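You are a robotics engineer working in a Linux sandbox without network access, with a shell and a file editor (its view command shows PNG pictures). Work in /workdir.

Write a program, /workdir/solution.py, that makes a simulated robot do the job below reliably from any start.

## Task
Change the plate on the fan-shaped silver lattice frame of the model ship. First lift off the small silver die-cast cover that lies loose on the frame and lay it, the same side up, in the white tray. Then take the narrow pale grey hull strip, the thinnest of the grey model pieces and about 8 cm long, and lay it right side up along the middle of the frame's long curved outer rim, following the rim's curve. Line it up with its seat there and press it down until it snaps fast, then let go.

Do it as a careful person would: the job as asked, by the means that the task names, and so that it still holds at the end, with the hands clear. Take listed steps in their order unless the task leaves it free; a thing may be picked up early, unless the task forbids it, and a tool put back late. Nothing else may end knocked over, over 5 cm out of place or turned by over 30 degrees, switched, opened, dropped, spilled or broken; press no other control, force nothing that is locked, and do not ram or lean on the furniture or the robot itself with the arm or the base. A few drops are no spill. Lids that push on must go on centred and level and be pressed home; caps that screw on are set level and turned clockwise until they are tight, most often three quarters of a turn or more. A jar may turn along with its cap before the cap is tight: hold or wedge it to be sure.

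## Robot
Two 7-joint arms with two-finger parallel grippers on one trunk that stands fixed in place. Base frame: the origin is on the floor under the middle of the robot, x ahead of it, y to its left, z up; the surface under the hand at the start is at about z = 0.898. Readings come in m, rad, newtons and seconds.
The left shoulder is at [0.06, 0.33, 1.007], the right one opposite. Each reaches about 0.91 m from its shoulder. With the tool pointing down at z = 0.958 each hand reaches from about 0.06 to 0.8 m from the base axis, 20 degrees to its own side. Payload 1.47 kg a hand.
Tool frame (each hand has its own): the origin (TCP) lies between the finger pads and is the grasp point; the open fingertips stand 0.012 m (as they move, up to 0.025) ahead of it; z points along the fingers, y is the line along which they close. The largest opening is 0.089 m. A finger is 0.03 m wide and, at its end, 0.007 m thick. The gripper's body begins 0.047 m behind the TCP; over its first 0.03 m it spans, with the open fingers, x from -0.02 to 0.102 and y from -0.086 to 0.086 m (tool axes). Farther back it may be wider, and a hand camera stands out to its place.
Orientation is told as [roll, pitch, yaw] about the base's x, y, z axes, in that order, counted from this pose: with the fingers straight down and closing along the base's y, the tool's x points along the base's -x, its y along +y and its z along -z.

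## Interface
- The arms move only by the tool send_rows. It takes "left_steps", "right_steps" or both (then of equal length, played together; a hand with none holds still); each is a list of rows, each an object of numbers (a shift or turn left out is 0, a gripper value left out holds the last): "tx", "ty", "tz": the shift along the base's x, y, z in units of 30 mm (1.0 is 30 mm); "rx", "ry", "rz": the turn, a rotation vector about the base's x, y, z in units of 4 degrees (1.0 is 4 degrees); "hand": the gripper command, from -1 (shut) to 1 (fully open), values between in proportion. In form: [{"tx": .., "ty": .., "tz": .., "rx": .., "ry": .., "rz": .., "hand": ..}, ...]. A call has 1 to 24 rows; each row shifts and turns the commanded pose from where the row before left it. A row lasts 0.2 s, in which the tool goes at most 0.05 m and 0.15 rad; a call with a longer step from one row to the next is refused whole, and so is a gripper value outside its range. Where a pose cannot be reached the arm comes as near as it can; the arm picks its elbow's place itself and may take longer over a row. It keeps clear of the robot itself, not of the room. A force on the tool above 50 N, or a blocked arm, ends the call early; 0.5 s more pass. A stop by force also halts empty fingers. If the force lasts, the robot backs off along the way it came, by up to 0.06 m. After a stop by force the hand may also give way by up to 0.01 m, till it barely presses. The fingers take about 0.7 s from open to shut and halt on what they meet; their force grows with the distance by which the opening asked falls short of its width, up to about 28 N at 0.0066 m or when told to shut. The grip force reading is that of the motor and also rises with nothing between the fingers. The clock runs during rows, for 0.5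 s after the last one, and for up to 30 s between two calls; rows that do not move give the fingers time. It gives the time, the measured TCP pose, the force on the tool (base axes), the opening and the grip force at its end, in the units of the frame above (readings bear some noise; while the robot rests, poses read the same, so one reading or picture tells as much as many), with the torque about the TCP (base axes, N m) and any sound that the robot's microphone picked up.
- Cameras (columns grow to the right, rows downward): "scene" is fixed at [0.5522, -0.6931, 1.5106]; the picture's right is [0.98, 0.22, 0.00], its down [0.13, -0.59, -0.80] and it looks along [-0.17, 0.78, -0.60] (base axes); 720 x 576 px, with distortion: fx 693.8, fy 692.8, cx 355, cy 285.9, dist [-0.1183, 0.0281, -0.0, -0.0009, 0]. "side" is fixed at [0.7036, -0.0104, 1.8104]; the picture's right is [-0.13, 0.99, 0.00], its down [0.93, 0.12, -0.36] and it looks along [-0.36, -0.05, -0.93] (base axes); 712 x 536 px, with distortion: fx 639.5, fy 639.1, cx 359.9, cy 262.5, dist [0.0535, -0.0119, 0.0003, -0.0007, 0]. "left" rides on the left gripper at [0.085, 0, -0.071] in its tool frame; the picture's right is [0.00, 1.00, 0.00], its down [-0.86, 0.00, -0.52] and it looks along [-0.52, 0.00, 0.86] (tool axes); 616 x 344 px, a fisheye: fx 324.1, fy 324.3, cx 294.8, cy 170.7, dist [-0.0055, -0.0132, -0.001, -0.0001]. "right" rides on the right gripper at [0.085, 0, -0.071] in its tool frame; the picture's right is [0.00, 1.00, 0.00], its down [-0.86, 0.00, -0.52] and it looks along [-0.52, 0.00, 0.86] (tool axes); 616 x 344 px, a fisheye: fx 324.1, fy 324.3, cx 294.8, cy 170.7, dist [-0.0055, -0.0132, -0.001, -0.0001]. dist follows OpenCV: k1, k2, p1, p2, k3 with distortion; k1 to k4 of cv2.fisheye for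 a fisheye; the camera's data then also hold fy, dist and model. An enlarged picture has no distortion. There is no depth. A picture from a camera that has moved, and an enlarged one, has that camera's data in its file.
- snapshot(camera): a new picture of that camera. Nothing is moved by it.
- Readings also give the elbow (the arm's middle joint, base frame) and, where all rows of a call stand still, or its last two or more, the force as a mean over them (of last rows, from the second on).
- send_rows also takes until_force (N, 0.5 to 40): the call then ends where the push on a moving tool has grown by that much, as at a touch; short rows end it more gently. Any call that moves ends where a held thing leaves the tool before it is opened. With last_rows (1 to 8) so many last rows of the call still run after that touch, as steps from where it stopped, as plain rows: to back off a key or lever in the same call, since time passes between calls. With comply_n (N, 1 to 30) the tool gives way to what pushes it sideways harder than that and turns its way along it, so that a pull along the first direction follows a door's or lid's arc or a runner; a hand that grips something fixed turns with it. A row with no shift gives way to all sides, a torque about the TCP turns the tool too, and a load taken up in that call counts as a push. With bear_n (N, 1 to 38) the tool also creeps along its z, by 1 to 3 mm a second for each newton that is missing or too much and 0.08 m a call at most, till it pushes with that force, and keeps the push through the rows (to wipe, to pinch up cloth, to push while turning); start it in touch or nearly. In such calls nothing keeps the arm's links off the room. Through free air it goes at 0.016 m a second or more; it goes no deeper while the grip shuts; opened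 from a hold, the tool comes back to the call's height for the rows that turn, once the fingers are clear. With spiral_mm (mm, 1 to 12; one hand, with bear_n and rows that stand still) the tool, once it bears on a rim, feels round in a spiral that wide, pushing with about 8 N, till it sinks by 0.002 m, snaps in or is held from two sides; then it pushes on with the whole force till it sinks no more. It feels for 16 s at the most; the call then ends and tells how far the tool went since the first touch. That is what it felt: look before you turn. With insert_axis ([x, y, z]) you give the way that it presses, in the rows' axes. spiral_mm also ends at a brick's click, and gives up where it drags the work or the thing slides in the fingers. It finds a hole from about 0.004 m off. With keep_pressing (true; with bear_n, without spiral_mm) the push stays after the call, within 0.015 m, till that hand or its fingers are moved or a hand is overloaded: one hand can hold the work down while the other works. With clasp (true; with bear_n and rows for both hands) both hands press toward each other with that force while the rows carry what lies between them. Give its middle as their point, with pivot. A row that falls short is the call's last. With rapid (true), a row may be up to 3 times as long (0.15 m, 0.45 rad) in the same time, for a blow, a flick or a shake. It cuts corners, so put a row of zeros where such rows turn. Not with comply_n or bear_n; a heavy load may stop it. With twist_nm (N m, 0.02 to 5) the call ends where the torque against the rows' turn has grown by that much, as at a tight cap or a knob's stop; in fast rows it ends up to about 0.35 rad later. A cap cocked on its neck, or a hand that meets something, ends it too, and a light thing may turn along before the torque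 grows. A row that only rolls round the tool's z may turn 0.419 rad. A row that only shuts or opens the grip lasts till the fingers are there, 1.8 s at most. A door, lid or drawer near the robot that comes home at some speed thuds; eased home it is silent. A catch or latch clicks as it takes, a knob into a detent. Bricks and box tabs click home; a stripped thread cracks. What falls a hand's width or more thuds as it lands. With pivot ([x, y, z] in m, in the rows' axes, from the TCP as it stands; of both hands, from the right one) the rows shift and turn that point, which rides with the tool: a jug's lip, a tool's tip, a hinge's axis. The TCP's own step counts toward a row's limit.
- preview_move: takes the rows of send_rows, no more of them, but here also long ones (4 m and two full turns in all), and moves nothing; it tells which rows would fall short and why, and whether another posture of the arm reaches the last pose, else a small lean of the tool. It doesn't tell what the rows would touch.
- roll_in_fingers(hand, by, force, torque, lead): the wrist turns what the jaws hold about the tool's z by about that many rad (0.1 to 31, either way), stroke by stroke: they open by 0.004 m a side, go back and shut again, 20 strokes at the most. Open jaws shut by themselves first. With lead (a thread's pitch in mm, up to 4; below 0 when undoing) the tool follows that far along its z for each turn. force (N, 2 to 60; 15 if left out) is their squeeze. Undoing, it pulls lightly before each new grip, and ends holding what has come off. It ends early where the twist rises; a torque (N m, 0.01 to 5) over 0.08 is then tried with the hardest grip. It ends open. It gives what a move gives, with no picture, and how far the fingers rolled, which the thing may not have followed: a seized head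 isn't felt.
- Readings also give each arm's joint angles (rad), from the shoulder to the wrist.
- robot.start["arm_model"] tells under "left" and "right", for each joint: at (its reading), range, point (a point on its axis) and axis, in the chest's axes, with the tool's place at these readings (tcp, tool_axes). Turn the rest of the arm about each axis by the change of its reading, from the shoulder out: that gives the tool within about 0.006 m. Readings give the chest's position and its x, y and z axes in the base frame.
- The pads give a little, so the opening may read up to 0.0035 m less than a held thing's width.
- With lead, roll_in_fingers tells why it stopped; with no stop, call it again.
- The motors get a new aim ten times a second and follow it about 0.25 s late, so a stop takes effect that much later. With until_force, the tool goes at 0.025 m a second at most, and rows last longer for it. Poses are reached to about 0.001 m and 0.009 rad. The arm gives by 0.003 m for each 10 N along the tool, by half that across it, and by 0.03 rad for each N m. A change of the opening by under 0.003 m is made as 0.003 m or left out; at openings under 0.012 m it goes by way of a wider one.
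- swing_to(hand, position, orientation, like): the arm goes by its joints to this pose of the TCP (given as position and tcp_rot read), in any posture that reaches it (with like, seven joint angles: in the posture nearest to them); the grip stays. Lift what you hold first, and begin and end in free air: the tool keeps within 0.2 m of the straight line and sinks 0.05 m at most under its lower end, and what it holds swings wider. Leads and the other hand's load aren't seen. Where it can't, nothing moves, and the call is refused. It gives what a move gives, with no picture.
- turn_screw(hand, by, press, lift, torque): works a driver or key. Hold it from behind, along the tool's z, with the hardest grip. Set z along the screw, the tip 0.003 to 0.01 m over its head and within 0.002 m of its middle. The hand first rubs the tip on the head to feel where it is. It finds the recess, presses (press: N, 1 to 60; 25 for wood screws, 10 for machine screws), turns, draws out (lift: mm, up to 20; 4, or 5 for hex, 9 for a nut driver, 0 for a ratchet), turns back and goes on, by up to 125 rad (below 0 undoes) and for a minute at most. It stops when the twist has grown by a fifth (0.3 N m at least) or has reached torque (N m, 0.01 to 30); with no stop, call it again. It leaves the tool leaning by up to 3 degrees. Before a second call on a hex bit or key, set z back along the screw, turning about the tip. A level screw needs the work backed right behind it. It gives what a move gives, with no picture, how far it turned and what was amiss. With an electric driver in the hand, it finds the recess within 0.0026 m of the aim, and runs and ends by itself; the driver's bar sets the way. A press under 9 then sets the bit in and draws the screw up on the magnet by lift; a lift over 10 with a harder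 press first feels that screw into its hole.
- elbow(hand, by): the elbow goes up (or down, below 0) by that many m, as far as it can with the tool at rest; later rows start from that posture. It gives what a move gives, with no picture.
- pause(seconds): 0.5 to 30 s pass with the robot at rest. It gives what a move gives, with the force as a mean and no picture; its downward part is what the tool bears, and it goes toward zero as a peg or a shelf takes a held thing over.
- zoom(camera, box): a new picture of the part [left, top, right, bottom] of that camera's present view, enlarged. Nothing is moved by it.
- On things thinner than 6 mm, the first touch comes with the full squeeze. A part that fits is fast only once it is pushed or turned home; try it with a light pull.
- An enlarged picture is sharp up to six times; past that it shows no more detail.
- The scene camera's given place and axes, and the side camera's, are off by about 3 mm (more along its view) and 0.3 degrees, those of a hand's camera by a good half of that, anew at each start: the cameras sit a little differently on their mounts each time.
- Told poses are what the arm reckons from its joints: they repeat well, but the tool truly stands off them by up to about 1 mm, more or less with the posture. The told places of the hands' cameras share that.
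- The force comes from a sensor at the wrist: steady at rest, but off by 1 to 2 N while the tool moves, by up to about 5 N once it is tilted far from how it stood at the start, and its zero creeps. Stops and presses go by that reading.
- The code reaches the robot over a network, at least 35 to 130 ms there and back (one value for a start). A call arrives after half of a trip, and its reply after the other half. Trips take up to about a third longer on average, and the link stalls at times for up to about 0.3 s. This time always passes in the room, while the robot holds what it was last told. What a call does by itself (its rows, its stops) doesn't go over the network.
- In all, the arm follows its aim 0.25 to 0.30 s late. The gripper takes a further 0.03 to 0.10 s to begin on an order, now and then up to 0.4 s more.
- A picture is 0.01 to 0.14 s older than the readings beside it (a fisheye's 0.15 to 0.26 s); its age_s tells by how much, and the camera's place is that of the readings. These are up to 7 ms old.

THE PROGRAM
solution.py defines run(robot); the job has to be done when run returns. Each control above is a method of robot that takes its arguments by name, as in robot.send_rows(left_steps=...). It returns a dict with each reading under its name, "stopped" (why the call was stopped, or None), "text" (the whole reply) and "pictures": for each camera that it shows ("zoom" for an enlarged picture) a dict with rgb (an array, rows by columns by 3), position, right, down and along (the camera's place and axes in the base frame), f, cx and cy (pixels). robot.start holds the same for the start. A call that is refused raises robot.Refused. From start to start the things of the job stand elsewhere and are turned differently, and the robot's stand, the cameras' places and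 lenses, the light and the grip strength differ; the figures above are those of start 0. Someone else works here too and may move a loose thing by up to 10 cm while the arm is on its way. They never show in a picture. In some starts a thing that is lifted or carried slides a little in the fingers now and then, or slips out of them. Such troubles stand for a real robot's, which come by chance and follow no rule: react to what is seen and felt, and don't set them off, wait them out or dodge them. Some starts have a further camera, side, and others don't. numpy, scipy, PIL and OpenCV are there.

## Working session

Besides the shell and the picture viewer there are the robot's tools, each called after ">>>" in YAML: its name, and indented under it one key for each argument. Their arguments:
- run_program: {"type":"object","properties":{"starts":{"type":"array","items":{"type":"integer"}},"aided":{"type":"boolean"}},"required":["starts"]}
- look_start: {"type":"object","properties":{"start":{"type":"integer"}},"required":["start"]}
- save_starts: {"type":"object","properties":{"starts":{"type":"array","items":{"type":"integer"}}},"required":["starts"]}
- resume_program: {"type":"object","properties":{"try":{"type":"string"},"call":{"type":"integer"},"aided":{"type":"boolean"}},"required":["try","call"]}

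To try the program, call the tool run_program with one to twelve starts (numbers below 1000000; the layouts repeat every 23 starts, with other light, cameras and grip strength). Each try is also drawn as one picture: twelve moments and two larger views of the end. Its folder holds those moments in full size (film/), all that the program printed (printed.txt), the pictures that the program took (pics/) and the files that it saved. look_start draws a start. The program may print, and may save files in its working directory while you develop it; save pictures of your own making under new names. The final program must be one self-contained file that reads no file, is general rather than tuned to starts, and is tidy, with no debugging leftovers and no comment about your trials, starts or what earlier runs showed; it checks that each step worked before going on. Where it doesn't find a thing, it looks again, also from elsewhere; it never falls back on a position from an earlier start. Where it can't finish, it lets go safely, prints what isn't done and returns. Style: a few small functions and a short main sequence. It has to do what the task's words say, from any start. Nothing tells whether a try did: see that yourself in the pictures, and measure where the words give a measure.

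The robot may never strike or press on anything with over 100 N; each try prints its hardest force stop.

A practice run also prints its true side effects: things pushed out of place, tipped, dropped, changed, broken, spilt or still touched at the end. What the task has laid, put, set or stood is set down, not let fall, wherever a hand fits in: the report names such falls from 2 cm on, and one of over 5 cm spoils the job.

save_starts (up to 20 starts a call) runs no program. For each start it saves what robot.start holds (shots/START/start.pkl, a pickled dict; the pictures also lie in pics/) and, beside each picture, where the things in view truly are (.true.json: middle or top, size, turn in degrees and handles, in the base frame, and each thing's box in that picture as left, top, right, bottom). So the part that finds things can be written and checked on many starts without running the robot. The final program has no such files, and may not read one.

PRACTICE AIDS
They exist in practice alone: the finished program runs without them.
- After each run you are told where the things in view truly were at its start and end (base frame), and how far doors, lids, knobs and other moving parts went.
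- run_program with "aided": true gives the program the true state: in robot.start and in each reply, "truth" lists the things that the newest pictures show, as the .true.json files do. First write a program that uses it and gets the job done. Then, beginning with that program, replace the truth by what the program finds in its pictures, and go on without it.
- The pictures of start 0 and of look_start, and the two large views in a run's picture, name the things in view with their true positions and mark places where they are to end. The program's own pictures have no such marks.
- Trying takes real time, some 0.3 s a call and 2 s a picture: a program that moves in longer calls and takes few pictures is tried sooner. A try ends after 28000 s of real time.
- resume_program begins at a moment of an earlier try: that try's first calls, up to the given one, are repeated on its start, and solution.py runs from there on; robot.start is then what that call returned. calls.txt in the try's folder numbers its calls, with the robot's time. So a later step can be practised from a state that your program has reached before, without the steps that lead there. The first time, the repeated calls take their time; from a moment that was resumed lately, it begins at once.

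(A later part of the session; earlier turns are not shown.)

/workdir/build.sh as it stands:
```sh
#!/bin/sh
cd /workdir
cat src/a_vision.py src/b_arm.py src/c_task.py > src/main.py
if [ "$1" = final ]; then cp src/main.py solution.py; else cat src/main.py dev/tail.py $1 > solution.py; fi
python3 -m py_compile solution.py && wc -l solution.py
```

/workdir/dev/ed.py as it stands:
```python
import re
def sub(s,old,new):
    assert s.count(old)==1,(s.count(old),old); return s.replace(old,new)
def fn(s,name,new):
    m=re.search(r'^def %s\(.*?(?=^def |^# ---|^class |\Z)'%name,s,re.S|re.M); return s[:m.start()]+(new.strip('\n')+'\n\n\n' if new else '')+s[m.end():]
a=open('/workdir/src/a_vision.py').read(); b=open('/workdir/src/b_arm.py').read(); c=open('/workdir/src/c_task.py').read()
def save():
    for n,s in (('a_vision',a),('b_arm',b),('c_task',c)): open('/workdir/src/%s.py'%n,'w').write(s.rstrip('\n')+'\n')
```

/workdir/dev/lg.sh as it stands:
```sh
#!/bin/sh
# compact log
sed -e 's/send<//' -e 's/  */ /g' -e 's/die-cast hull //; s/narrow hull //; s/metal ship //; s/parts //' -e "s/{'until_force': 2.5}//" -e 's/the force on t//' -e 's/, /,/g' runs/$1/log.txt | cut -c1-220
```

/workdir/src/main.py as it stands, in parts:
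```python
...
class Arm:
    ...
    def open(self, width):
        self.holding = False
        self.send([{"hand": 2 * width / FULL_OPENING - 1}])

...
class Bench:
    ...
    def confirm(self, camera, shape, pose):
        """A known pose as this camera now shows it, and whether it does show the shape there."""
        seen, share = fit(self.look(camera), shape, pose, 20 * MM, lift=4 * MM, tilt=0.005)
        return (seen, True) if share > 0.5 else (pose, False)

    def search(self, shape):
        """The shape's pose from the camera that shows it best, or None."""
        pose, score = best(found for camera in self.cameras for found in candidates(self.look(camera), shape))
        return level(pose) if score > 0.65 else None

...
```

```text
truly, parts that move: tweezers leg turns from 0 (shut) to 5 (open) degrees: -0 at the start, -0 to -0 on the way, -0 at the end; remote number 9 key slides from 0 (shut) to 1 (open) mm: -0 at the start, -0 to -0 on the way, -0 at the end; remote number 8 key slides from 0 (shut) to 1 (open) mm: -0 at the start, -0 to -0 on the way, -0 at the end; remote number 7 key slides from 0 (shut) to 1 (open) mm: -0 at the start, -0 to -0 on the way, -0 at the end; remote number 6 key slides from 0 (shut) to 1 (open) mm: -0 at the start, -0 to -0 on the way, -0 at the end; remote number 5 key slides from 0 (shut) to 1 (open) mm: -0 at the start, -0 to -0 on the way, -0 at the end; remote number 4 key slides from 0 (shut) to 1 (open) mm: -0 at the start, -0 to -0 on the way, -0 at the end; work light key slides from 0 (shut) to 1 (open) mm: -0 at the start, -0 to -0 on the way, -0 at the end
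slips 0 short 0

start 99: the program ran to its end; ended at 132 s after 86 calls; force stops 0; side effects: none; picture: runs/077_start99/film.png
truly, at the start (base frame, m): die-cast hull cover middle [0.319, -0.151, 0.912], turned -90.0 degrees; parts tray top [0.62, -0.1, 0.903], turned -90.0 degrees; metal ship frame middle [0.288, -0.15, 0.903], turned -90.0 degrees; narrow hull strip middle [0.349, 0.098, 0.899], turned -90.0 degrees; port frame screw middle [0.207, -0.106, 0.913], turned to -0.0 degrees (shut 0.0, open 3240.0); starboard frame screw middle [0.207, -0.194, 0.913], turned to -0.0 degrees (shut 0.0, open 3240.0); tweezers middle [0.596, 0.03, 0.905], turned -21.0 degrees; tweezers leg middle [0.591, 0.038, 0.905], turned to -0.0 degrees (shut 0.0, open 5.0); strip of black tape middle [0.549, -0.261, 0.9], turned -90.0 degrees; phone middle [0.595, 0.193, 0.906], turned -96.0 degrees; remote number 9 key middle [0.651, 0.111, 0.917], slid to -0.0 (shut 0.0, open 0.001); parts tray middle [0.62, -0.1, 0.91], turned -90.0 degrees; remote number 8 key middle [0.654, 0.121, 0.917], slid to -0.0 (shut 0.0, open 0.001); measuring cup middle [0.664, 0.06, 0.916], turned -90.0 degrees; remote number 6 key middle [0.661, 0.108, 0.917], slid to -0.0 (shut 0.0, open 0.001); remote number 7 key middle [0.657, 0.131, 0.917], slid to -0.0 (shut 0.0, open 0.001)
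truly, at the end (base frame, m): die-cast hull cover middle [0.62, -0.103, 0.909], turned 89.0 degrees; parts tray top [0.62, -0.1, 0.903], turned -90.0 degrees; metal ship frame middle [0.288, -0.15, 0.903], turned -90.0 degrees; bridge deck middle [0.348, 0.613, 0.907], turned -90.0 degrees; white charging plug middle [0.526, 0.469, 0.9], turned 180.0 degrees; work light key middle [0.573, 0.443, 0.936], slid to -0.0 (shut 0.0, open 0.001); pipette middle [0.543, 0.408, 0.905], turned 8.0 degrees; model holder stand middle [0.56, -0.542, 0.93], turned -90.0 degrees; mixing cup middle [0.581, 0.391, 0.92], turned -50.0 degrees; pocket work light middle [0.593, 0.438, 0.915], turned -90.0 degrees; work light dimmer key middle [0.617, 0.444, 0.936], slid to -0.0 (shut 0.0, open 0.001); cable clip middle [0.557, 0.305, 0.906], turned -62.0 degrees; water bottle cap middle [0.35, 0.81, 1.051], turned -90.0 degrees; window insert middle [0.599, -0.452, 0.901], turned -19.0 degrees; hand drill grip middle [0.597, -0.541, 0.914], turned -86.0 degrees; small camera middle [0.607, 0.544, 0.922], turned -148.0 degrees
truly, parts that move: port frame screw turns from 0 (shut) to 3240 (open) degrees: -0 at the start, -0 to -0 on the way, 0 at the end; starboard frame screw turns from 0 (shut) to 3240 (open) degrees: -0 at the start, -0 to -0 on the way, 0 at the end; tweezers leg turns from 0 (shut) to 5 (open) degrees: -0 at the start, -0 to -0 on the way, -0 at the end; remote number 9 key slides from 0 (shut) to 1 (open) mm: -0 at the start, -0 to -0 on the way, -0 at the end; remote number 8 key slides from 0 (shut) to 1 (open) mm: -0 at the start, -0 to -0 on the way, -0 at the end; remote number 6 key slides from 0 (shut) to 1 (open) mm: -0 at the start, -0 to -0 on the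 way, -0 at the end; remote number 7 key slides from 0 (shut) to 1 (open) mm: -0 at the start, -0 to -0 on the way, -0 at the end; work light key slides from 0 (shut) to 1 (open) mm: -0 at the start, -0 to -0 on the way, -0 at the end
slips 0 short 0

start 100: the program ran to its end; ended at 117 s after 72 calls; force stops 0; side effects: none; picture: runs/077_start100/film.png
truly, at the start (base frame, m): die-cast hull cover middle [0.421, 0.002, 0.912], turned -90.0 degrees; parts tray top [0.67, 0.0, 0.903], turned -90.0 degrees; metal ship frame middle [0.39, 0.003, 0.903], turned -90.0 degrees; narrow hull strip middle [0.399, 0.198, 0.899], turned -90.0 degrees; strip of black tape middle [0.599, -0.161, 0.9], turned -90.0 degrees; nipper handle middle [0.661, -0.177, 0.904], turned to -0.0 degrees (shut 0.0, open 16.0); parts tray middle [0.67, 0.0, 0.91], turned -90.0 degrees; computer mouse middle [0.661, -0.287, 0.918], turned -78.0 degrees; tweezers middle [0.646, 0.13, 0.905], turned -21.0 degrees; tweezers leg middle [0.641, 0.138, 0.905], turned to -0.0 degrees (shut 0.0, open 5.0); phone middle [0.645, 0.293, 0.906], turned -96.0 degrees; cable clip middle [0.607, 0.405, 0.906], turned -62.0 degrees
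truly, at the end (base frame, m): die-cast hull cover middle [0.665, 0.001, 0.909], turned -92.0 degrees; parts tray top [0.67, 0.0, 0.903], turned -90.0 degrees; metal ship frame middle [0.39, 0.003, 0.903], turned -90.0 degrees; model holder stand middle [0.61, -0.442, 0.93], turned -90.0 degrees; pipette middle [0.593, 0.508, 0.905], turned 8.0 degrees; bridge deck middle [0.398, 0.713, 0.907], turned -90.0 degrees; black pigment tub middle [0.584, -0.589, 0.922], turned -90.0 degrees; cable clip middle [0.607, 0.405, 0.906], turned -62.0 degrees; white charging plug middle [0.577, 0.569, 0.9], turned 180.0 degrees; work light key middle [0.623, 0.543, 0.936], slid to -0.0 (shut 0.0, open 0.001); mixing cup middle [0.631, 0.49, 0.92], turned -50.0 degrees; hand drill grip middle [0.647, -0.441, 0.914], turned -86.0 degrees; pocket work light middle [0.643, 0.538, 0.915], turned -90.0 degrees; lamp remote key middle [0.663, 0.443, 0.922], slid to -0.0 (shut 0.0, open 0.001); work light dimmer key middle [0.667, 0.543, 0.936], slid to -0.0 (shut 0.0, open 0.001); pink sanding stick middle [0.651, -0.385, 0.902], turned -28.0 degrees
truly, parts that move: nipper handle turns from 0 (shut) to 16 (open) degrees: -0 at the start, -0 to -0 on the way, -0 at the end; tweezers leg turns from 0 (shut) to 5 (open) degrees: -0 at the start, -0 to -0 on the way, -0 at the end; work light key slides from 0 (shut) to 1 (open) mm: -0 at the start, -0 to -0 on the way, -0 at the end; lamp remote key slides from 0 (shut) to 1 (open) mm: -0 at the start, -0 to -0 on the way, -0 at the end; work light dimmer key slides from 0 (shut) to 1 (open) mm: -0 at the start, -0 to -0 on the way, -0 at the end; remote number 9 key slides from 0 (shut) to 1 (open) mm: -0 at the start, -0 to -0 on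 the way, -0 at the end; port frame screw turns from 0 (shut) to 3240 (open) degrees: -0 at the start, -0 to -0 on the way, 0 at the end; remote number 6 key slides from 0 (shut) to 1 (open) mm: -0 at the start, -0 to -0 on the way, -0 at the end
slips 0 short 0

start 101: the program ran to its end; ended at 129 s after 80 calls; force stops 0; side effects: none; picture: runs/077_start101/film.png
truly, at the start (base frame, m): die-cast hull cover middle [0.48, -0.101, 0.912], turned -90.0 degrees; parts tray top [0.67, -0.05, 0.903], turned -90.0 degrees; metal ship frame middle [0.449, -0.1, 0.903], turned -90.0 degrees; narrow hull strip middle [0.399, 0.148, 0.899], turned -90.0 degrees; strip of black tape middle [0.599, -0.211, 0.9], turned -90.0 degrees; nipper handle middle [0.661, -0.227, 0.904], turned to -0.0 degrees (shut 0.0, open 16.0); tweezers middle [0.646, 0.08, 0.905], turned -21.0 degrees; tweezers leg middle [0.641, 0.088, 0.905], turned to -0.0 degrees (shut 0.0, open 5.0); phone middle [0.645, 0.243, 0.906], turned -96.0 degrees; cable clip middle [0.607, 0.355, 0.906], turned -62.0 degrees; parts tray middle [0.67, -0.05, 0.91], turned -90.0 degrees; computer mouse middle [0.661, -0.337, 0.918], turned -78.0 degrees; remote number 9 key middle [0.701, 0.16, 0.917], slid to -0.0 (shut 0.0, open 0.001); sprue nippers middle [0.707, -0.23, 0.904], turned -106.0 degrees; remote number 7 key middle [0.707, 0.181, 0.917], slid to -0.0 (shut 0.0, open 0.001); remote number 6 key middle [0.711, 0.157, 0.917], slid to -0.0 (shut 0.0, open 0.001)
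truly, at the end (base frame, m): die-cast hull cover middle [0.672, -0.048, 0.909], turned 89.0 degrees; parts tray top [0.67, -0.05, 0.903], turned -90.0 degrees; metal ship frame middle [0.447, -0.1, 0.903], turned -90.0 degrees; bridge deck middle [0.398, 0.663, 0.907], turned -90.0 degrees; model holder stand middle [0.61, -0.492, 0.93], turned -90.0 degrees; pipette middle [0.593, 0.458, 0.905], turned 8.0 degrees; white charging plug middle [0.577, 0.519, 0.9], turned 180.0 degrees; work light key middle [0.623, 0.493, 0.936], slid to -0.0 (shut 0.0, open 0.001); mixing cup middle [0.631, 0.44, 0.92], turned -50.0 degrees; cable clip middle [0.607, 0.355, 0.906], turned -62.0 degrees; camera record key middle [0.633, 0.595, 0.949], slid to -0.0 (shut 0.0, open 0.001); black pigment tub middle [0.584, -0.639, 0.922], turned -90.0 degrees; pocket work light middle [0.643, 0.488, 0.915], turned -90.0 degrees; hand drill grip middle [0.647, -0.491, 0.914], turned -86.0 degrees; work light dimmer key middle [0.667, 0.493, 0.936], slid to -0.0 (shut 0.0, open 0.001); pink sanding stick middle [0.651, -0.435, 0.902], turned -28.0 degrees
truly, parts that move: nipper handle turns from 0 (shut) to 16 (open) degrees: -0 at the start, -0 to -0 on the way, -0 at the end; tweezers leg turns from 0 (shut) to 5 (open) degrees: -0 at the start, -0 to -0 on the way, -0 at the end; remote number 9 key slides from 0 (shut) to 1 (open) mm: -0 at the start, -0 to -0 on the way, -0 at the end; remote number 7 key slides from 0 (shut) to 1 (open) mm: -0 at the start, -0 to -0 on the way, -0 at the end; remote number 6 key slides from 0 (shut) to 1 (open) mm: -0 at the start, -0 to -0 on the way, -0 at the end; work light key slides from 0 (shut) to 1 (open) mm: -0 at the start, -0 to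 -0 on the way, -0 at the end; camera record key slides from 0 (shut) to 1 (open) mm: -0 at the start, -0 to -0 on the way, -0 at the end; port frame screw turns from 0 (shut) to 3240 (open) degrees: -0 at the start, -0 to -0 on the way, 0 at the end
slips 0 short 0

start 102: the program ran to its end; ended at 122 s after 81 calls; force stops 0; side effects: none; picture: runs/077_start102/film.png
truly, at the start (base frame, m): die-cast hull cover middle [0.458, -0.051, 0.912], turned -90.0 degrees; parts tray top [0.67, 0.0, 0.903], turned -90.0 degrees; metal ship frame middle [0.427, -0.05, 0.903], turned -90.0 degrees; narrow hull strip middle [0.399, 0.198, 0.899], turned -90.0 degrees; strip of black tape middle [0.599, -0.161, 0.9], turned -90.0 degrees; tweezers middle [0.646, 0.13, 0.905], turned -21.0 degrees; tweezers leg middle [0.641, 0.138, 0.905], turned to -0.0 degrees (shut 0.0, open 5.0); phone middle [0.645, 0.293, 0.906], turned -96.0 degrees; nipper handle middle [0.661, -0.177, 0.904], turned to -0.0 degrees (shut 0.0, open 16.0); parts tray middle [0.67, 0.0, 0.91], turned -90.0 degrees; remote number 9 key middle [0.701, 0.21, 0.917], slid to -0.0 (shut 0.0, open 0.001); cable clip middle [0.607, 0.405, 0.906], turned -62.0 degrees; remote number 8 key middle [0.704, 0.22, 0.917], slid to -0.0 (shut 0.0, open 0.001); computer mouse middle [0.661, -0.287, 0.918], turned -78.0 degrees; remote number 7 key middle [0.707, 0.231, 0.917], slid to -0.0 (shut 0.0, open 0.001); remote number 6 key middle [0.711, 0.207, 0.917], slid to -0.0 (shut 0.0, open 0.001)
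truly, at the end (base frame, m): die-cast hull cover middle [0.67, 0.004, 0.909], turned -92.0 degrees; parts tray top [0.67, 0.0, 0.903], turned -90.0 degrees; metal ship frame middle [0.427, -0.05, 0.903], turned -90.0 degrees; model holder stand middle [0.61, -0.442, 0.93], turned -90.0 degrees; pipette middle [0.593, 0.508, 0.905], turned 8.0 degrees; bridge deck middle [0.398, 0.713, 0.907], turned -90.0 degrees; black pigment tub middle [0.584, -0.589, 0.922], turned -90.0 degrees; cable clip middle [0.607, 0.405, 0.906], turned -62.0 degrees; white charging plug middle [0.577, 0.569, 0.9], turned 180.0 degrees; work light key middle [0.623, 0.543, 0.936], slid to -0.0 (shut 0.0, open 0.001); mixing cup middle [0.631, 0.49, 0.92], turned -50.0 degrees; hand drill grip middle [0.647, -0.441, 0.914], turned -86.0 degrees; pocket work light middle [0.643, 0.538, 0.915], turned -90.0 degrees; lamp remote key middle [0.663, 0.443, 0.922], slid to -0.0 (shut 0.0, open 0.001); work light dimmer key middle [0.667, 0.543, 0.936], slid to -0.0 (shut 0.0, open 0.001); camera record key middle [0.633, 0.645, 0.949], slid to -0.0 (shut 0.0, open 0.001)
truly, parts that move: tweezers leg turns from 0 (shut) to 5 (open) degrees: -0 at the start, -0 to -0 on the way, -0 at the end; nipper handle turns from 0 (shut) to 16 (open) degrees: -0 at the start, -0 to -0 on the way, -0 at the end; remote number 9 key slides from 0 (shut) to 1 (open) mm: -0 at the start, -0 to -0 on the way, -0 at the end; remote number 8 key slides from 0 (shut) to 1 (open) mm: -0 at the start, -0 to -0 on the way, -0 at the end; remote number 7 key slides from 0 (shut) to 1 (open) mm: -0 at the start, -0 to -0 on the way, -0 at the end; remote number 6 key slides from 0 (shut) to 1 (open) mm: -0 at the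 start, -0 to -0 on the way, -0 at the end; work light key slides from 0 (shut) to 1 (open) mm: -0 at the start, -0 to -0 on the way, -0 at the end; lamp remote key slides from 0 (shut) to 1 (open) mm: -0 at the start, -0 to -0 on the way, -0 at the end
slips 0 short 0

start 103: the program ran to its end; ended at 149 s after 101 calls; force stops 0; side effects: none; picture: runs/077_start103/film.png
truly, at the start (base frame, m): die-cast hull cover middle [0.421, -0.169, 0.912], turned -90.0 degrees; parts tray top [0.67, -0.05, 0.903], turned -90.0 degrees; metal ship frame middle [0.39, -0.168, 0.903], turned -90.0 degrees; narrow hull strip middle [0.399, 0.148, 0.899], turned -90.0 degrees; tweezers middle [0.646, 0.08, 0.905], turned -21.0 degrees; tweezers leg middle [0.641, 0.088, 0.905], turned to -0.0 degrees (shut 0.0, open 5.0); strip of black tape middle [0.599, -0.211, 0.9], turned -90.0 degrees; phone middle [0.645, 0.243, 0.906], turned -96.0 degrees; parts tray middle [0.67, -0.05, 0.91], turned -90.0 degrees; remote number 9 key middle [0.701, 0.16, 0.917], slid to -0.0 (shut 0.0, open 0.001); measuring cup middle [0.714, 0.11, 0.916], turned -90.0 degrees; remote number 8 key middle [0.704, 0.17, 0.917], slid to -0.0 (shut 0.0, open 0.001); remote number 6 key middle [0.711, 0.157, 0.917], slid to -0.0 (shut 0.0, open 0.001); remote number 5 key middle [0.714, 0.167, 0.917], slid to -0.0 (shut 0.0, open 0.001); wooden stick middle [0.723, 0.127, 0.911], turned 141.0 degrees; remote number 3 key middle [0.721, 0.154, 0.917], slid to -0.0 (shut 0.0, open 0.001)
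truly, at the end (base frame, m): die-cast hull cover middle [0.668, -0.056, 0.909], turned -91.0 degrees; parts tray top [0.67, -0.05, 0.903], turned -90.0 degrees; metal ship frame middle [0.389, -0.168, 0.903], turned -90.0 degrees; bridge deck middle [0.398, 0.663, 0.907], turned -90.0 degrees; starboard frame screw middle [0.309, -0.212, 0.913], turned to 0.0 degrees (shut 0.0, open 3240.0); model holder stand middle [0.61, -0.492, 0.93], turned -90.0 degrees; pipette middle [0.593, 0.458, 0.905], turned 8.0 degrees; white charging plug middle [0.577, 0.519, 0.9], turned 180.0 degrees; work light key middle [0.623, 0.493, 0.936], slid to -0.0 (shut 0.0, open 0.001); mixing cup middle [0.631, 0.44, 0.92], turned -50.0 degrees; cable clip middle [0.607, 0.355, 0.906], turned -62.0 degrees; black pigment tub middle [0.584, -0.639, 0.922], turned -90.0 degrees; pocket work light middle [0.643, 0.488, 0.915], turned -90.0 degrees; hand drill grip middle [0.647, -0.491, 0.914], turned -86.0 degrees; narrow hull strip middle [0.475, -0.17, 0.909], turned -90.0 degrees; pink sanding stick middle [0.651, -0.435, 0.902], turned -28.0 degrees
truly, parts that move: tweezers leg turns from 0 (shut) to 5 (open) degrees: -0 at the start, -0 to -0 on the way, -0 at the end; remote number 9 key slides from 0 (shut) to 1 (open) mm: -0 at the start, -0 to -0 on the way, -0 at the end; remote number 8 key slides from 0 (shut) to 1 (open) mm: -0 at the start, -0 to -0 on the way, -0 at the end; remote number 6 key slides from 0 (shut) to 1 (open) mm: -0 at the start, -0 to -0 on the way, -0 at the end; remote number 5 key slides from 0 (shut) to 1 (open) mm: -0 at the start, -0 to -0 on the way, -0 at the end; remote number 3 key slides from 0 (shut) to 1 (open) mm: -0 at the start,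 -0 to -0 on the way, -0 at the end; work light key slides from 0 (shut) to 1 (open) mm: -0 at the start, -0 to -0 on the way, -0 at the end; nipper handle turns from 0 (shut) to 16 (open) degrees: -0 at the start, -0 to -0 on the way, -0 at the end
slips 1 short 0
```

```bash
cd /workdir && for s in 92 93 94 95 96 97 98 99 100 101 102 103; do python3 dev/rounds.py 077_start$s | cut -c1-160 | tr '\n' ';'; echo; done
```

```text
077_start92 ;51 R (349,148,1|-90,0) z-1 op9.7 12s snap ;end (505,-102,11|-89,0);
077_start93 ;81 L (449,198,1|-90,0) z-0 op9.5 12s snap ;end (568,-52,11|-89,0);
077_start94 ;51 R (399,148,1|-90,0) z-0 op9.7 12s snap ;end (476,-194,11|-90,0);
077_start95 ;62 R (449,148,1|-90,0) z-0 op9.5 LOST 6s ;84 R (525,-100,10|-88,178) z9 op9.2 15s ;106 R (448,154,1|-88,178) z-0 op9.2 12s ;120 LP (447,-14,10|113,166) z4 op8.5 10s ;142 R (449,122,1|-93,0) z-0 op9.5 LOST 3s ;162 R (458,121,1|-112,0) z-0 op9.5 LOST 4s ;183 R (491,71,1|-75,178) z-1 op9.2 12s ;197 LP (453,-11,10|113,166) z4 op8.5 10s ;219 R (448,119,1|-93,0) z-0 op9.5 11s snap ;end (566,-102,11|-90,0);
077_start96 ;50 R (399,198,1|-90,0) z0 op9.6 12s snap ;end (476,-162,11|-90,0);
077_start97 ;48 L (399,198,1|-90,0) z0 op9.6 12s snap ;end (552,-52,11|-88,0);
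077_start98 ;45 R (399,148,1|-90,0) z0 op9.7 12s snap ;end (557,-102,11|-89,0);
077_start99 ;58 R (349,98,1|-90,0) z-0 op9.6 11s snap ;end (374,-151,11|-89,0);
077_start100 ;47 L (399,198,1|-90,0) z-0 op9.7 11s snap ;end (476,1,11|-90,0);
077_start101 ;52 R (399,148,1|-90,0) z0 op9.7 12s snap ;end (533,-102,11|-90,0);
077_start102 ;53 L (399,198,1|-90,0) z-0 op9.5 11s snap ;end (513,-51,11|-90,0);
077_start103 LOST ;72 R (399,148,1|-90,0) z-1 op9.6 14s snap ;end (475,-170,11|-90,0);
```

```bash
cd /workdir && sh dev/lg.sh 077_start93 | grep -v "snapshot" | cut -c1-130 | sed -n '5,75p'
```

```text
 find frame (577.7 -40.5 910.3 | -0.20 -0.01 -0.13) 0.77 0.53
 find frame (570.7 -51.6 908.0 | -0.07 0.01 -0.01) 0.82 0.51
 find frame (570.4 -49.1 907.4 | -0.17 0.08 0.05) 0.79 0.59
 find frame (572.7 -50.3 904.3 | 0.01 0.00 -0.13) 0.83 0.56
 find tray (725.2 8.2 923.3 | -0.25 0.01 -0.16) 0.89 0.20
 find tray (717.9 -0.6 921.5 | 0.00 -0.14 -0.06) 0.94 0.23
 1 7.8 L follow n=7 p=[330.8,449.3,1168.0] rot=[0.0,0.1,0.0] F=[-0.2,-0.1,-0.3] op=88.8 g=0 
 2 swing_to left
 3 10.2 R open n=1 p=[357.7,-158.7,1201.8] rot=[0.1,-0.1,0.0] F=[0.0,0.0,0.0] op=88.8 g=0 
 4 13.4 R follow n=12 p=[503.5,-49.9,1058.2] rot=[-0.4,0.0,-90.2] F=[-0.1,-0.2,-0.2] op=88.8 g=0 
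 fit tray (717.9 -0.6 921.5 | 0.00 0.00 -0.06) -> (700.9 7.7 934.8 | -0.02 -0.24 -0.04) 0.90
 find_cover (514.2 -53.6 914.0 | 0.00 0.00 0.00) ['0.94@514,-54','0.57@441,-13','0.55@393,30']
 6 15.1 R open n=1 p=[503.0,-49.2,1057.3] rot=[-0.3,0.0,-90.0] F=[-0.1,0.0,0.2] op=42.3 g=0 
 7 16.1 R follow n=2 p=[514.5,-54.4,988.5] rot=[0.2,0.0,-90.0] F=[0.2,0.2,0.1] op=42.3 g=0 
 fit tray (717.9 -0.6 921.5 | 0.00 0.00 -0.06) -> (704.6 0.7 922.1 | -0.02 -0.02 -0.01) 0.72
 find_cover (513.7 -55.6 914.0 | 0.00 0.00 0.00) ['0.85@514,-56','0.59@479,-5','0.59@400,31']
 9 17.3 R follow n=1 p=[513.3,-54.7,969.2] rot=[0.2,0.0,-90.0] F=[-0.4,-0.1,0.0] op=42.3 g=0 
 10 18.5 R follow n=3 p=[513.2,-55.8,949.1] rot=[0.2,0.0,-90.0] F=[-0.2,-0.1,0.3] op=42.3 g=0 
 11 22.5 R touch_down n=17  p=[513.5,-55.3,932.1] rot=[0.2,0.0,-90.0] F=[-0.1,-0.2,0.1] op=42.3 g=0 
 12 23.4 R follow n=1 p=[513.2,-55.6,935.2] rot=[0.2,0.0,-90.0] F=[0.1,0.0,0.1] op=42.3 g=0 
 13 24.9 R open n=1 p=[513.2,-55.6,935.3] rot=[-0.2,0.3,-90.0] F=[0.1,-0.1,0.1] op=25.2 g=27 
 TRUE cover ([0.513,-0.051,0.912],-91.0,0)
 14 26.2 R follow n=3 p=[513.9,-56.1,950.3] rot=[-0.2,0.3,-90.0] F=[-0.4,-0.1,-0.6] op=25.2 g=28 
 TRUE cover ([0.513,-0.051,0.927],-91.0,0)
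 15 29.2 R follow n=12 p=[603.7,-30.2,948.6] rot=[0.0,-0.1,-0.1] F=[-0.3,0.2,-0.5] op=25.2 g=28 
 TRUE cover ([0.598,-0.031,0.926],-1.0,0)
 16 30.2 R follow n=2 p=[603.3,-30.5,960.4] rot=[0.0,-0.1,-0.3] F=[0.1,0.0,-0.8] op=25.2 g=27 
 TRUE cover ([0.598,-0.031,0.937],-1.0,0)
 17 31.9 R follow n=5 p=[712.8,-2.8,969.6] rot=[6.9,-13.0,-0.8] F=[0.4,-0.4,-0.6] op=25.2 g=27 
 TRUE cover ([0.713,-0.001,0.946],-2.0,15)
 TRUE cover ([0.712,-0.001,0.945],-2.0,15)
 fit tray (717.9 -0.6 921.5 | 0.00 0.00 -0.06) -> (713.7 2.2 921.2 | -0.01 -0.12 0.00) 0.49
 19 35.2 R follow n=13 p=[511.8,-57.0,968.7] rot=[-0.5,0.1,-89.8] F=[0.2,0.1,-0.7] op=25.2 g=27 
 TRUE cover ([0.511,-0.053,0.946],-91.0,0)
 20 40.6 R touch_down n=24  p=[512.6,-57.0,944.7] rot=[-0.4,0.0,-89.8] F=[-0.1,0.0,-0.2] op=25.2 g=27 
 TRUE cover ([0.512,-0.052,0.922],-91.0,0)
 21 43.9 R touch_down n=24  p=[512.7,-57.1,935.1] rot=[-0.4,0.0,-89.8] F=[-0.3,0.0,0.4] op=25.2 g=27 STOP  
 TRUE cover ([0.512,-0.052,0.912],-91.0,0)
 22 45.2 R touch_down n=22  p=[512.9,-56.9,935.1] rot=[-0.4,0.0,-89.8] F=[-0.2,-0.1,0.5] op=25.2 g=27 STOP  
 TRUE cover ([0.513,-0.052,0.912],-91.0,0)
 23 46.3 R open n=1 p=[512.9,-56.9,935.1] rot=[-0.4,0.0,-89.8] F=[-0.2,0.0,0.0] op=33.9 g=0 
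 24 47.7 R follow n=4 p=[513.2,-56.7,950.6] rot=[-0.4,0.1,-89.8] F=[0.0,-0.1,-0.1] op=33.9 g=0 
 25 48.5 R follow n=1 p=[512.2,-56.8,982.5] rot=[-0.4,0.0,-89.8] F=[-0.4,0.3,0.1] op=33.9 g=0 
 find tray (725.2 8.3 923.4 | -0.24 0.01 -0.19) 0.89 0.21
 find tray (714.6 5.4 923.8 | -0.15 -0.13 -0.19) 0.62 0.41
 find tray (718.1 -0.6 921.4 | -0.00 -0.13 0.05) 0.94 0.25
 30 51.1 R open n=1 p=[512.5,-56.9,982.7] rot=[-0.4,0.0,-89.8] F=[-0.2,0.0,0.0] op=88.8 g=0 
 31 52.1 R follow n=2 p=[511.9,-57.3,1058.3] rot=[-0.1,0.4,-89.8] F=[-0.1,0.0,-0.2] op=88.8 g=0 
 fit tray (718.1 -0.6 921.4 | 0.00 0.00 0.05) -> (702.8 6.1 935.0 | -0.01 -0.23 -0.02) 0.90
 find_cover (514.7 -54.3 914.0 | 0.00 0.00 0.00) ['0.93@515,-54','0.55@389,25','0.54@441,-14']
 33 53.8 R open n=1 p=[512.0,-57.3,1058.3] rot=[-0.2,0.4,-89.8] F=[-0.2,0.0,0.1] op=42.3 g=0 
 34 54.9 R follow n=2 p=[515.1,-53.5,987.4] rot=[0.0,0.0,-90.3] F=[0.0,0.0,0.2] op=42.3 g=0 
 fit tray (718.1 -0.6 921.4 | 0.00 0.00 0.05) -> (706.0 -0.5 922.0 | -0.01 -0.02 -0.23) 0.75
 find_cover (514.2 -57.8 914.0 | 0.00 0.00 0.00) ['0.86@514,-58','0.63@480,-5','0.58@400,32']
 36 56.1 R follow n=1 p=[514.4,-58.0,969.5] rot=[0.1,0.0,-89.8] F=[0.1,0.4,0.5] op=42.3 g=0 
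 37 57.3 R follow n=3 p=[513.8,-58.2,948.6] rot=[0.1,0.0,-89.8] F=[0.0,0.2,0.1] op=42.3 g=0 
 38 61.3 R touch_down n=17  p=[514.5,-57.8,931.8] rot=[0.1,0.0,-89.8] F=[-0.2,0.1,0.1] op=42.3 g=0 
 39 62.2 R follow n=1 p=[514.1,-58.1,934.9] rot=[0.1,0.0,-89.8] F=[-0.2,0.1,0.1] op=42.3 g=0 
 40 63.7 R open n=1 p=[514.2,-58.0,934.9] rot=[0.1,0.0,-90.0] F=[-0.1,0.0,0.1] op=25.2 g=28 
 TRUE cover ([0.514,-0.052,0.912],-91.0,0)
 41 65.0 R follow n=3 p=[513.7,-58.1,949.6] rot=[0.1,0.0,-90.1] F=[-0.2,0.2,-0.4] op=25.2 g=27 
 TRUE cover ([0.514,-0.052,0.927],-91.0,0)
 42 68.1 R follow n=12 p=[603.4,-32.6,948.4] rot=[0.2,0.0,-179.9] F=[-0.2,0.3,-0.2] op=25.2 g=27 
 TRUE cover ([0.61,-0.033,0.926],179.0,1)
 43 69.1 R follow n=2 p=[603.7,-32.5,960.3] rot=[0.0,-0.1,-179.9] F=[-0.2,-0.2,-0.6] op=25.2 g=27 
 TRUE cover ([0.61,-0.033,0.938],179.0,0)
 44 71.1 R follow n=5 p=[712.5,-3.7,969.3] rot=[-6.8,13.0,179.3] F=[0.0,0.0,-0.2] op=25.2 g=28 
 TRUE cover ([0.724,-0.002,0.949],178.0,15)
 fit tray (718.1 -0.6 921.4 | 0.00 0.00 0.05) -> (720.0 -2.3 920.4 | -0.00 0.00 0.12) 0.82
 46 74.4 R follow n=12 p=[715.8,-5.6,968.7] rot=[-13.1,-6.5,91.0] F=[-0.1,0.2,-0.5] op=25.2 g=27 
 TRUE cover ([0.721,-0.01,0.946],90.0,14)
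```

```bash
cd /workdir && sh dev/lg.sh 077_start97 | grep -v "snapshot" | cut -c1-140 | sed -n '/^ 48 /,$p' | head -70
```

```text
 48 91.1 L open n=1 p=[401.1,200.2,923.4] rot=[0.2,-0.3,90.0] F=[1.3,0.1,2.9] op=9.6 g=18 
 TRUE strip ([0.401,0.198,0.899],-92.0,4)
 49 92.7 L follow n=5 p=[400.8,200.3,941.3] rot=[0.6,0.0,90.0] F=[-0.2,-0.1,0.4] op=9.6 g=19 
 TRUE strip ([0.401,0.198,0.917],-92.0,4)
 50 96.2 L follow n=14 p=[518.1,-52.1,940.9] rot=[-0.2,0.2,90.0] F=[-0.3,-0.5,0.6] op=9.6 g=19 
 TRUE strip ([0.518,-0.054,0.917],-92.0,4)
 TRUE strip ([0.518,-0.054,0.916],-92.0,4)
 fit frame (553.7 -53.2 907.1 | 0.00 0.00 -0.10) -> (556.3 -50.5 906.4 | 0.02 -0.09 -0.07) 0.57
 52 zoom {'camera': 'left','box': [162,173,422,303]}
 TRUE strip ([0.518,-0.054,0.917],-92.0,4)
 fit seat (553.8 -48.6 907.9 | 0.00 0.00 -0.07) -> (553.2 -47.5 907.7 | 0.00 0.00 0.20) 1.00
 fit strip (519.4 -52.0 917.5 | -0.46 -0.46 -0.21) -> (520.8 -50.7 917.5 | -0.46 -0.46 -1.59) 0.63
 53 98.0 L follow n=4 p=[550.7,-49.6,940.6] rot=[0.2,-0.1,91.6] F=[-0.2,-0.2,0.5] op=9.6 g=19 
 TRUE strip ([0.551,-0.052,0.916],-90.0,4)
 54 100.3 L touch_down n=13  p=[550.7,-49.2,934.8] rot=[0.1,-0.1,91.7] F=[-0.5,-0.1,0.1] op=9.3 g=20 STOP  
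 TRUE strip ([0.551,-0.052,0.91],-88.0,1)
 55 101.8 L touch_down n=7  p=[550.6,-49.0,934.4] rot=[0.0,-0.1,91.7] F=[-0.5,-0.1,0.9] op=9.3 g=19 STOP  
 TRUE strip ([0.551,-0.051,0.91],-88.0,1)
 56 102.9 L open n=1 p=[550.6,-49.2,934.3] rot=[0.0,-0.1,91.7] F=[-0.6,-0.1,0.2] op=18.0 g=0 
 TRUE strip ([0.551,-0.052,0.91],-87.0,0)
 57 104.3 L follow n=4 p=[551.0,-48.6,949.8] rot=[0.0,0.0,91.7] F=[-0.2,-0.1,0.4] op=18.0 g=0 
 58 105.2 L follow n=1 p=[550.3,-48.3,982.2] rot=[0.1,-0.1,91.7] F=[-0.4,-0.1,-0.2] op=18.0 g=0 
 fit frame (556.3 -50.5 906.4 | 0.02 -0.09 -0.07) -> (556.8 -50.8 906.7 | 0.08 -0.09 -0.12) 0.69
 60 zoom {'camera': 'left','box': [168,107,408,227]}
 fit strip (554.3 -48.9 909.7 | 0.08 -0.09 -0.12) -> (553.9 -47.7 909.7 | 0.08 -0.09 2.76) 0.92
 61 106.6 L open n=1 p=[550.6,-48.6,983.2] rot=[0.0,0.0,91.7] F=[0.1,0.0,0.4] op=0.0 g=23 
 62 107.9 L follow n=3 p=[551.6,-49.4,939.6] rot=[0.0,0.0,91.6] F=[-0.2,-0.2,0.5] op=0.0 g=23 
 63 109.9 L touch_down n=12  p=[551.4,-49.6,935.8] rot=[0.0,-0.1,91.7] F=[-0.4,-0.1,1.0] op=0.0 g=23 STOP  
 64 111.2 L touch_down n=8  p=[551.5,-49.6,935.8] rot=[0.0,-0.1,91.7] F=[-0.4,-0.1,1.0] op=0.0 g=23 STOP  
 TRUE strip ([0.552,-0.052,0.91],-87.0,0)
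 65 112.4 L work_in n=3 {'bear_n': 12} p=[551.5,-49.3,935.5] rot=[-0.4,0.2,91.7] F=[-1.4,1.0,10.6] op=0.0 g=22 
 TRUE strip ([0.551,-0.052,0.91],-87.0,0)
 66 113.7 L work_in n=3 {'bear_n': 12} p=[551.4,-49.2,935.5] rot=[-0.5,0.3,91.7] F=[-0.6,0.1,11.8] op=0.0 g=22 
 67 115.0 L work_in n=3 {'bear_n': 12} p=[551.4,-49.2,935.5] rot=[-0.7,0.3,91.6] F=[1.3,-1.6,11.3] op=0.0 g=22 
 68 116.2 L work_in n=3 {'bear_n': 12} p=[551.3,-49.1,935.5] rot=[-0.8,0.4,91.5] F=[3.1,-3.1,12.0] op=0.0 g=22 
 69 117.5 L work_in n=3 {'bear_n': 12} p=[550.3,-48.2,935.4] rot=[-0.9,0.4,91.6] F=[4.0,-3.1,11.5] op=0.0 g=22 
 TRUE strip ([0.55,-0.051,0.91],-87.0,0)
 70 118.8 L work_in n=3 {'bear_n': 12} p=[550.3,-48.2,935.4] rot=[-0.7,0.4,91.6] F=[1.2,-1.5,12.5] op=0.0 g=22 
 71 120.1 L work_in n=3 {'bear_n': 12} p=[550.4,-48.2,935.4] rot=[-0.5,0.3,91.7] F=[-0.5,-0.1,11.9] op=0.0 g=22 
 72 121.4 L work_in n=3 {'bear_n': 12} p=[550.5,-48.3,935.4] rot=[-0.4,0.2,91.7] F=[-2.1,1.5,12.3] op=0.0 g=22 
 73 122.6 L work_in n=3 {'bear_n': 12} p=[550.7,-48.4,935.4] rot=[-0.2,0.1,91.7] F=[-4.8,2.6,13.2] op=0.0 g=21 
 74 123.9 L work_in n=3 {'bear_n': 12} p=[551.9,-49.3,935.3] rot=[-0.2,0.1,91.7] F=[-3.6,1.5,11.3] op=0.0 g=22 
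 TRUE strip ([0.551,-0.052,0.91],-88.0,0)
 75 125.2 L work_in n=3 {'bear_n': 12} p=[552.8,-50.0,935.4] rot=[-0.2,0.1,91.6] F=[-3.8,2.2,11.6] op=0.0 g=22 
 TRUE frame ([0.466,-0.05,0.903],-90.0,0)
 TRUE strip ([0.552,-0.053,0.91],-88.0,0)
 76 126.4 L work_in n=3 {'bear_n': 18} p=[552.7,-49.9,935.3] rot=[-0.6,0.3,91.6] F=[-3.0,1.4,17.2] op=0.0 g=22 
 77 127.7 L work_in n=3 {'bear_n': 18} p=[552.6,-49.9,935.3] rot=[-0.7,0.4,91.6] F=[-2.1,0.5,18.0] op=0.0 g=22 
 78 129.0 L work_in n=3 {'bear_n': 18} p=[552.5,-49.9,935.3] rot=[-0.9,0.5,91.6] F=[0.2,-1.3,17.5] op=0.0 g=22 
 79 130.2 L work_in n=3 {'bear_n': 18} p=[552.4,-49.8,935.3] rot=[-1.1,0.6,91.5] F=[3.5,-2.6,17.8] op=0.0 g=22 
 80 131.5 L work_in n=3 {'bear_n': 18} p=[552.3,-49.8,935.3] rot=[-1.3,0.7,91.5] F=[5.2,-4.3,16.9] op=0.0 g=22 
 81 132.8 L work_in n=3 {'bear_n': 18} p=[551.5,-49.1,935.2] rot=[-1.2,0.7,91.5] F=[4.8,-3.3,17.1] op=0.0 g=22 
 TRUE strip ([0.551,-0.052,0.91],-88.0,0)
 82 134.0 L work_in n=3 {'bear_n': 18} p=[551.2,-48.9,935.2] rot=[-1.4,0.8,91.5] F=[5.5,-4.3,17.5] op=0.0 g=22 
 TRUE frame ([0.465,-0.05,0.903],-90.0,0)
 83 135.3 L work_in n=3 {'bear_n': 18} p=[550.1,-48.2,935.4] rot=[-1.3,0.8,91.5] F=[5.2,-4.0,18.2] op=0.0 g=22 
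 TRUE strip ([0.55,-0.051,0.91],-88.0,0)
 84 136.5 L work_in n=3 {'bear_n': 18} p=[550.2,-48.2,935.4] rot=[-1.2,0.7,91.6] F=[2.7,-1.9,18.8] op=0.0 g=22 
 85 137.8 L work_in n=3 {'bear_n': 18} p=[550.4,-48.3,935.4] rot=[-0.9,0.6,91.7] F=[0.3,-1.2,18.5] op=0.0 g=22 
 86 139.1 L work_in n=3 {'bear_n': 18} p=[550.5,-48.3,935.4] rot=[-0.7,0.5,91.7] F=[-1.4,-0.1,17.8] op=0.0 g=22 
 87 140.3 L work_in n=3 {'bear_n': 18} p=[550.6,-48.4,935.4] rot=[-0.6,0.3,91.8] F=[-3.5,1.7,18.8] op=0.0 g=22 
 88 141.6 L work_in n=3 {'bear_n': 18} p=[550.7,-48.5,935.1] rot=[-0.6,0.1,92.0] F=[-4.8,3.1,18.2] op=0.0 g=22 
 TRUE strip ([0.55,-0.051,0.91],-88.0,1)
 89 142.8 L work_in n=3 {'bear_n': 18} p=[551.4,-48.9,935.3] rot=[-0.5,0.0,92.0] F=[-6.4,3.1,18.2] op=0.0 g=22 
 TRUE strip ([0.551,-0.051,0.91],-88.0,0)
 90 144.1 L work_in n=3 {'bear_n': 18} p=[551.4,-49.0,935.3] rot=[-0.5,-0.1,91.9] F=[-6.8,4.4,18.4] op=0.0 g=22 
 TRUE strip ([0.551,-0.051,0.91],-88.0,1)
 91 145.4 L work_in n=3 {'bear_n': 18} p=[552.8,-49.7,934.3] rot=[-0.5,0.1,91.9] F=[-5.8,3.4,17.3] op=0.0 g=22 {'heard': 'snap'}
 TRUE frame ([0.466,-0.05,0.903],-90.0,0)
 TRUE strip ([0.552,-0.052,0.909],-89.0,0)
```

```bash
cd /workdir && python3 - <<'EOF'
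import re,glob
out=[];fr=[]
for f in sorted(glob.glob('runs/06[0-9]_*/log.txt')+glob.glob('runs/07[0-9]_*/log.txt')):
    L=open(f).read().splitlines(); op=0
    for l in L:
        m=re.search(r'op=([\d.]+) g=(\d+)',l)
        if m: op,g=float(m.group(1)),int(m.group(2))
        if 'fit tray' in l and 23<op<28 and g>8: out.append((float(l.split()[-1]),f.split('/')[1]))
        if 'fit frame' in l and 8<op<11 and g>8: fr.append((float(l.split()[-1]),f.split('/')[1]))
out.sort(); print(len(out),out[:12]); print([o[0] for o in out[::6]])
fr.sort(); print(len(fr),fr[:12]); print([o[0] for o in fr[::6]])
EOF
```

```text
51 [(0.16, '069_start5'), (0.17, '069_start2'), (0.47, '070_start27'), (0.49, '077_start93'), (0.54, '067_start76'), (0.56, '070_start79'), (0.57, '067_start71'), (0.58, '067_start69'), (0.6, '061_start1'), (0.6, '062_start24'), (0.6, '077_start100'), (0.61, '062_start34')]
[0.16, 0.57, 0.62, 0.63, 0.65, 0.67, 0.7, 0.77, 0.82]
63 [(0.13, '069_start2'), (0.13, '069_start5'), (0.53, '077_start92'), (0.54, '067_start71'), (0.55, '067_start71'), (0.56, '062_start34'), (0.56, '077_start99'), (0.57, '067_start69'), (0.57, '067_start72'), (0.57, '077_start97'), (0.58, '067_start69'), (0.58, '067_start77')]
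[0.13, 0.56, 0.58, 0.6, 0.61, 0.62, 0.63, 0.64, 0.65, 0.65, 0.66]
```

```bash
cd /workdir && python3 - <<'EOF'
import re,glob,collections
D=collections.defaultdict(list)
for f in sorted(glob.glob('runs/06[0-7]_*/log.txt')+glob.glob('runs/07[0-9]_*/log.txt')):
    run=f.split('/')[1]
    if run=='070_start79': continue
    L=open(f).read().splitlines(); op=0;g=0; prev=''
    first=collections.defaultdict(list); started=False
    for l in L:
        m=re.search(r'op=([\d.]+) g=(\d+)',l)
        if m: op,g=float(m.group(1)),int(m.group(2)); started=True
        s=l.split()
        if not started and l.startswith('      find '): first[s[1]].append(float(l.split(')')[1].split()[0]))
        if 'fit seat' in l: D['holes'].append((float(s[-1]),run))
        elif 'fit strip' in l: D['held strip' if 'fit seat' in prev else 'on seat'].append((float(s[-1]),run))
        elif 'find_cover' in l:
            m=re.search(r"\['([\d.]+)@",l)
            if m: D['cover'].append((float(m.group(1)),run))
        if 'TRUE' not in l: prev=l
    for k,v in first.items(): D['first '+k].append((max(v),run))
for k,v in D.items():
    v.sort(); print(k,len(v),[(a,b[:3]+'_'+b[9:]) for a,b in v[:7]],'med',v[len(v)//2][0])
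EOF
```

```text
cover 171 [(0.57, '070_30'), (0.63, '062_27'), (0.63, '062_32'), (0.63, '067_78'), (0.64, '070_30'), (0.64, '077_97'), (0.7, '077_96')] med 0.92
holes 49 [(0.25, '070_30'), (0.27, '067_71'), (0.92, '070_80'), (0.94, '062_57'), (0.96, '067_71'), (0.98, '062_46'), (1.0, '061_1')] med 1.0
held strip 49 [(0.53, '062_31'), (0.55, '070_30'), (0.57, '070_30'), (0.58, '067_70'), (0.59, '062_46'), (0.59, '077_101'), (0.6, '061_1')] med 0.63
on seat 91 [(0.81, '070_1'), (0.86, '062_32'), (0.87, '062_31'), (0.89, '067_79'), (0.9, '070_80'), (0.9, '070_80'), (0.9, '077_102')] med 0.96
first frame 45 [(0.73, '061_30'), (0.73, '070_30'), (0.78, '062_57'), (0.78, '067_73'), (0.78, '070_73'), (0.78, '077_92'), (0.79, '067_71')] med 0.81
first tray 44 [(0.77, '062_46'), (0.77, '077_92'), (0.85, '067_72'), (0.85, '067_76'), (0.85, '070_72'), (0.87, '067_71'), (0.88, '061_30')] med 0.92
```

```bash
cd /workdir && python3 - <<'EOF'
exec(open('dev/ed.py').read())
b=sub(b,"if share > 0.5 else (pose, False)","if share > 0.4 else (pose, False)")
save()
EOF
./build.sh
```

```text
878 solution.py
```

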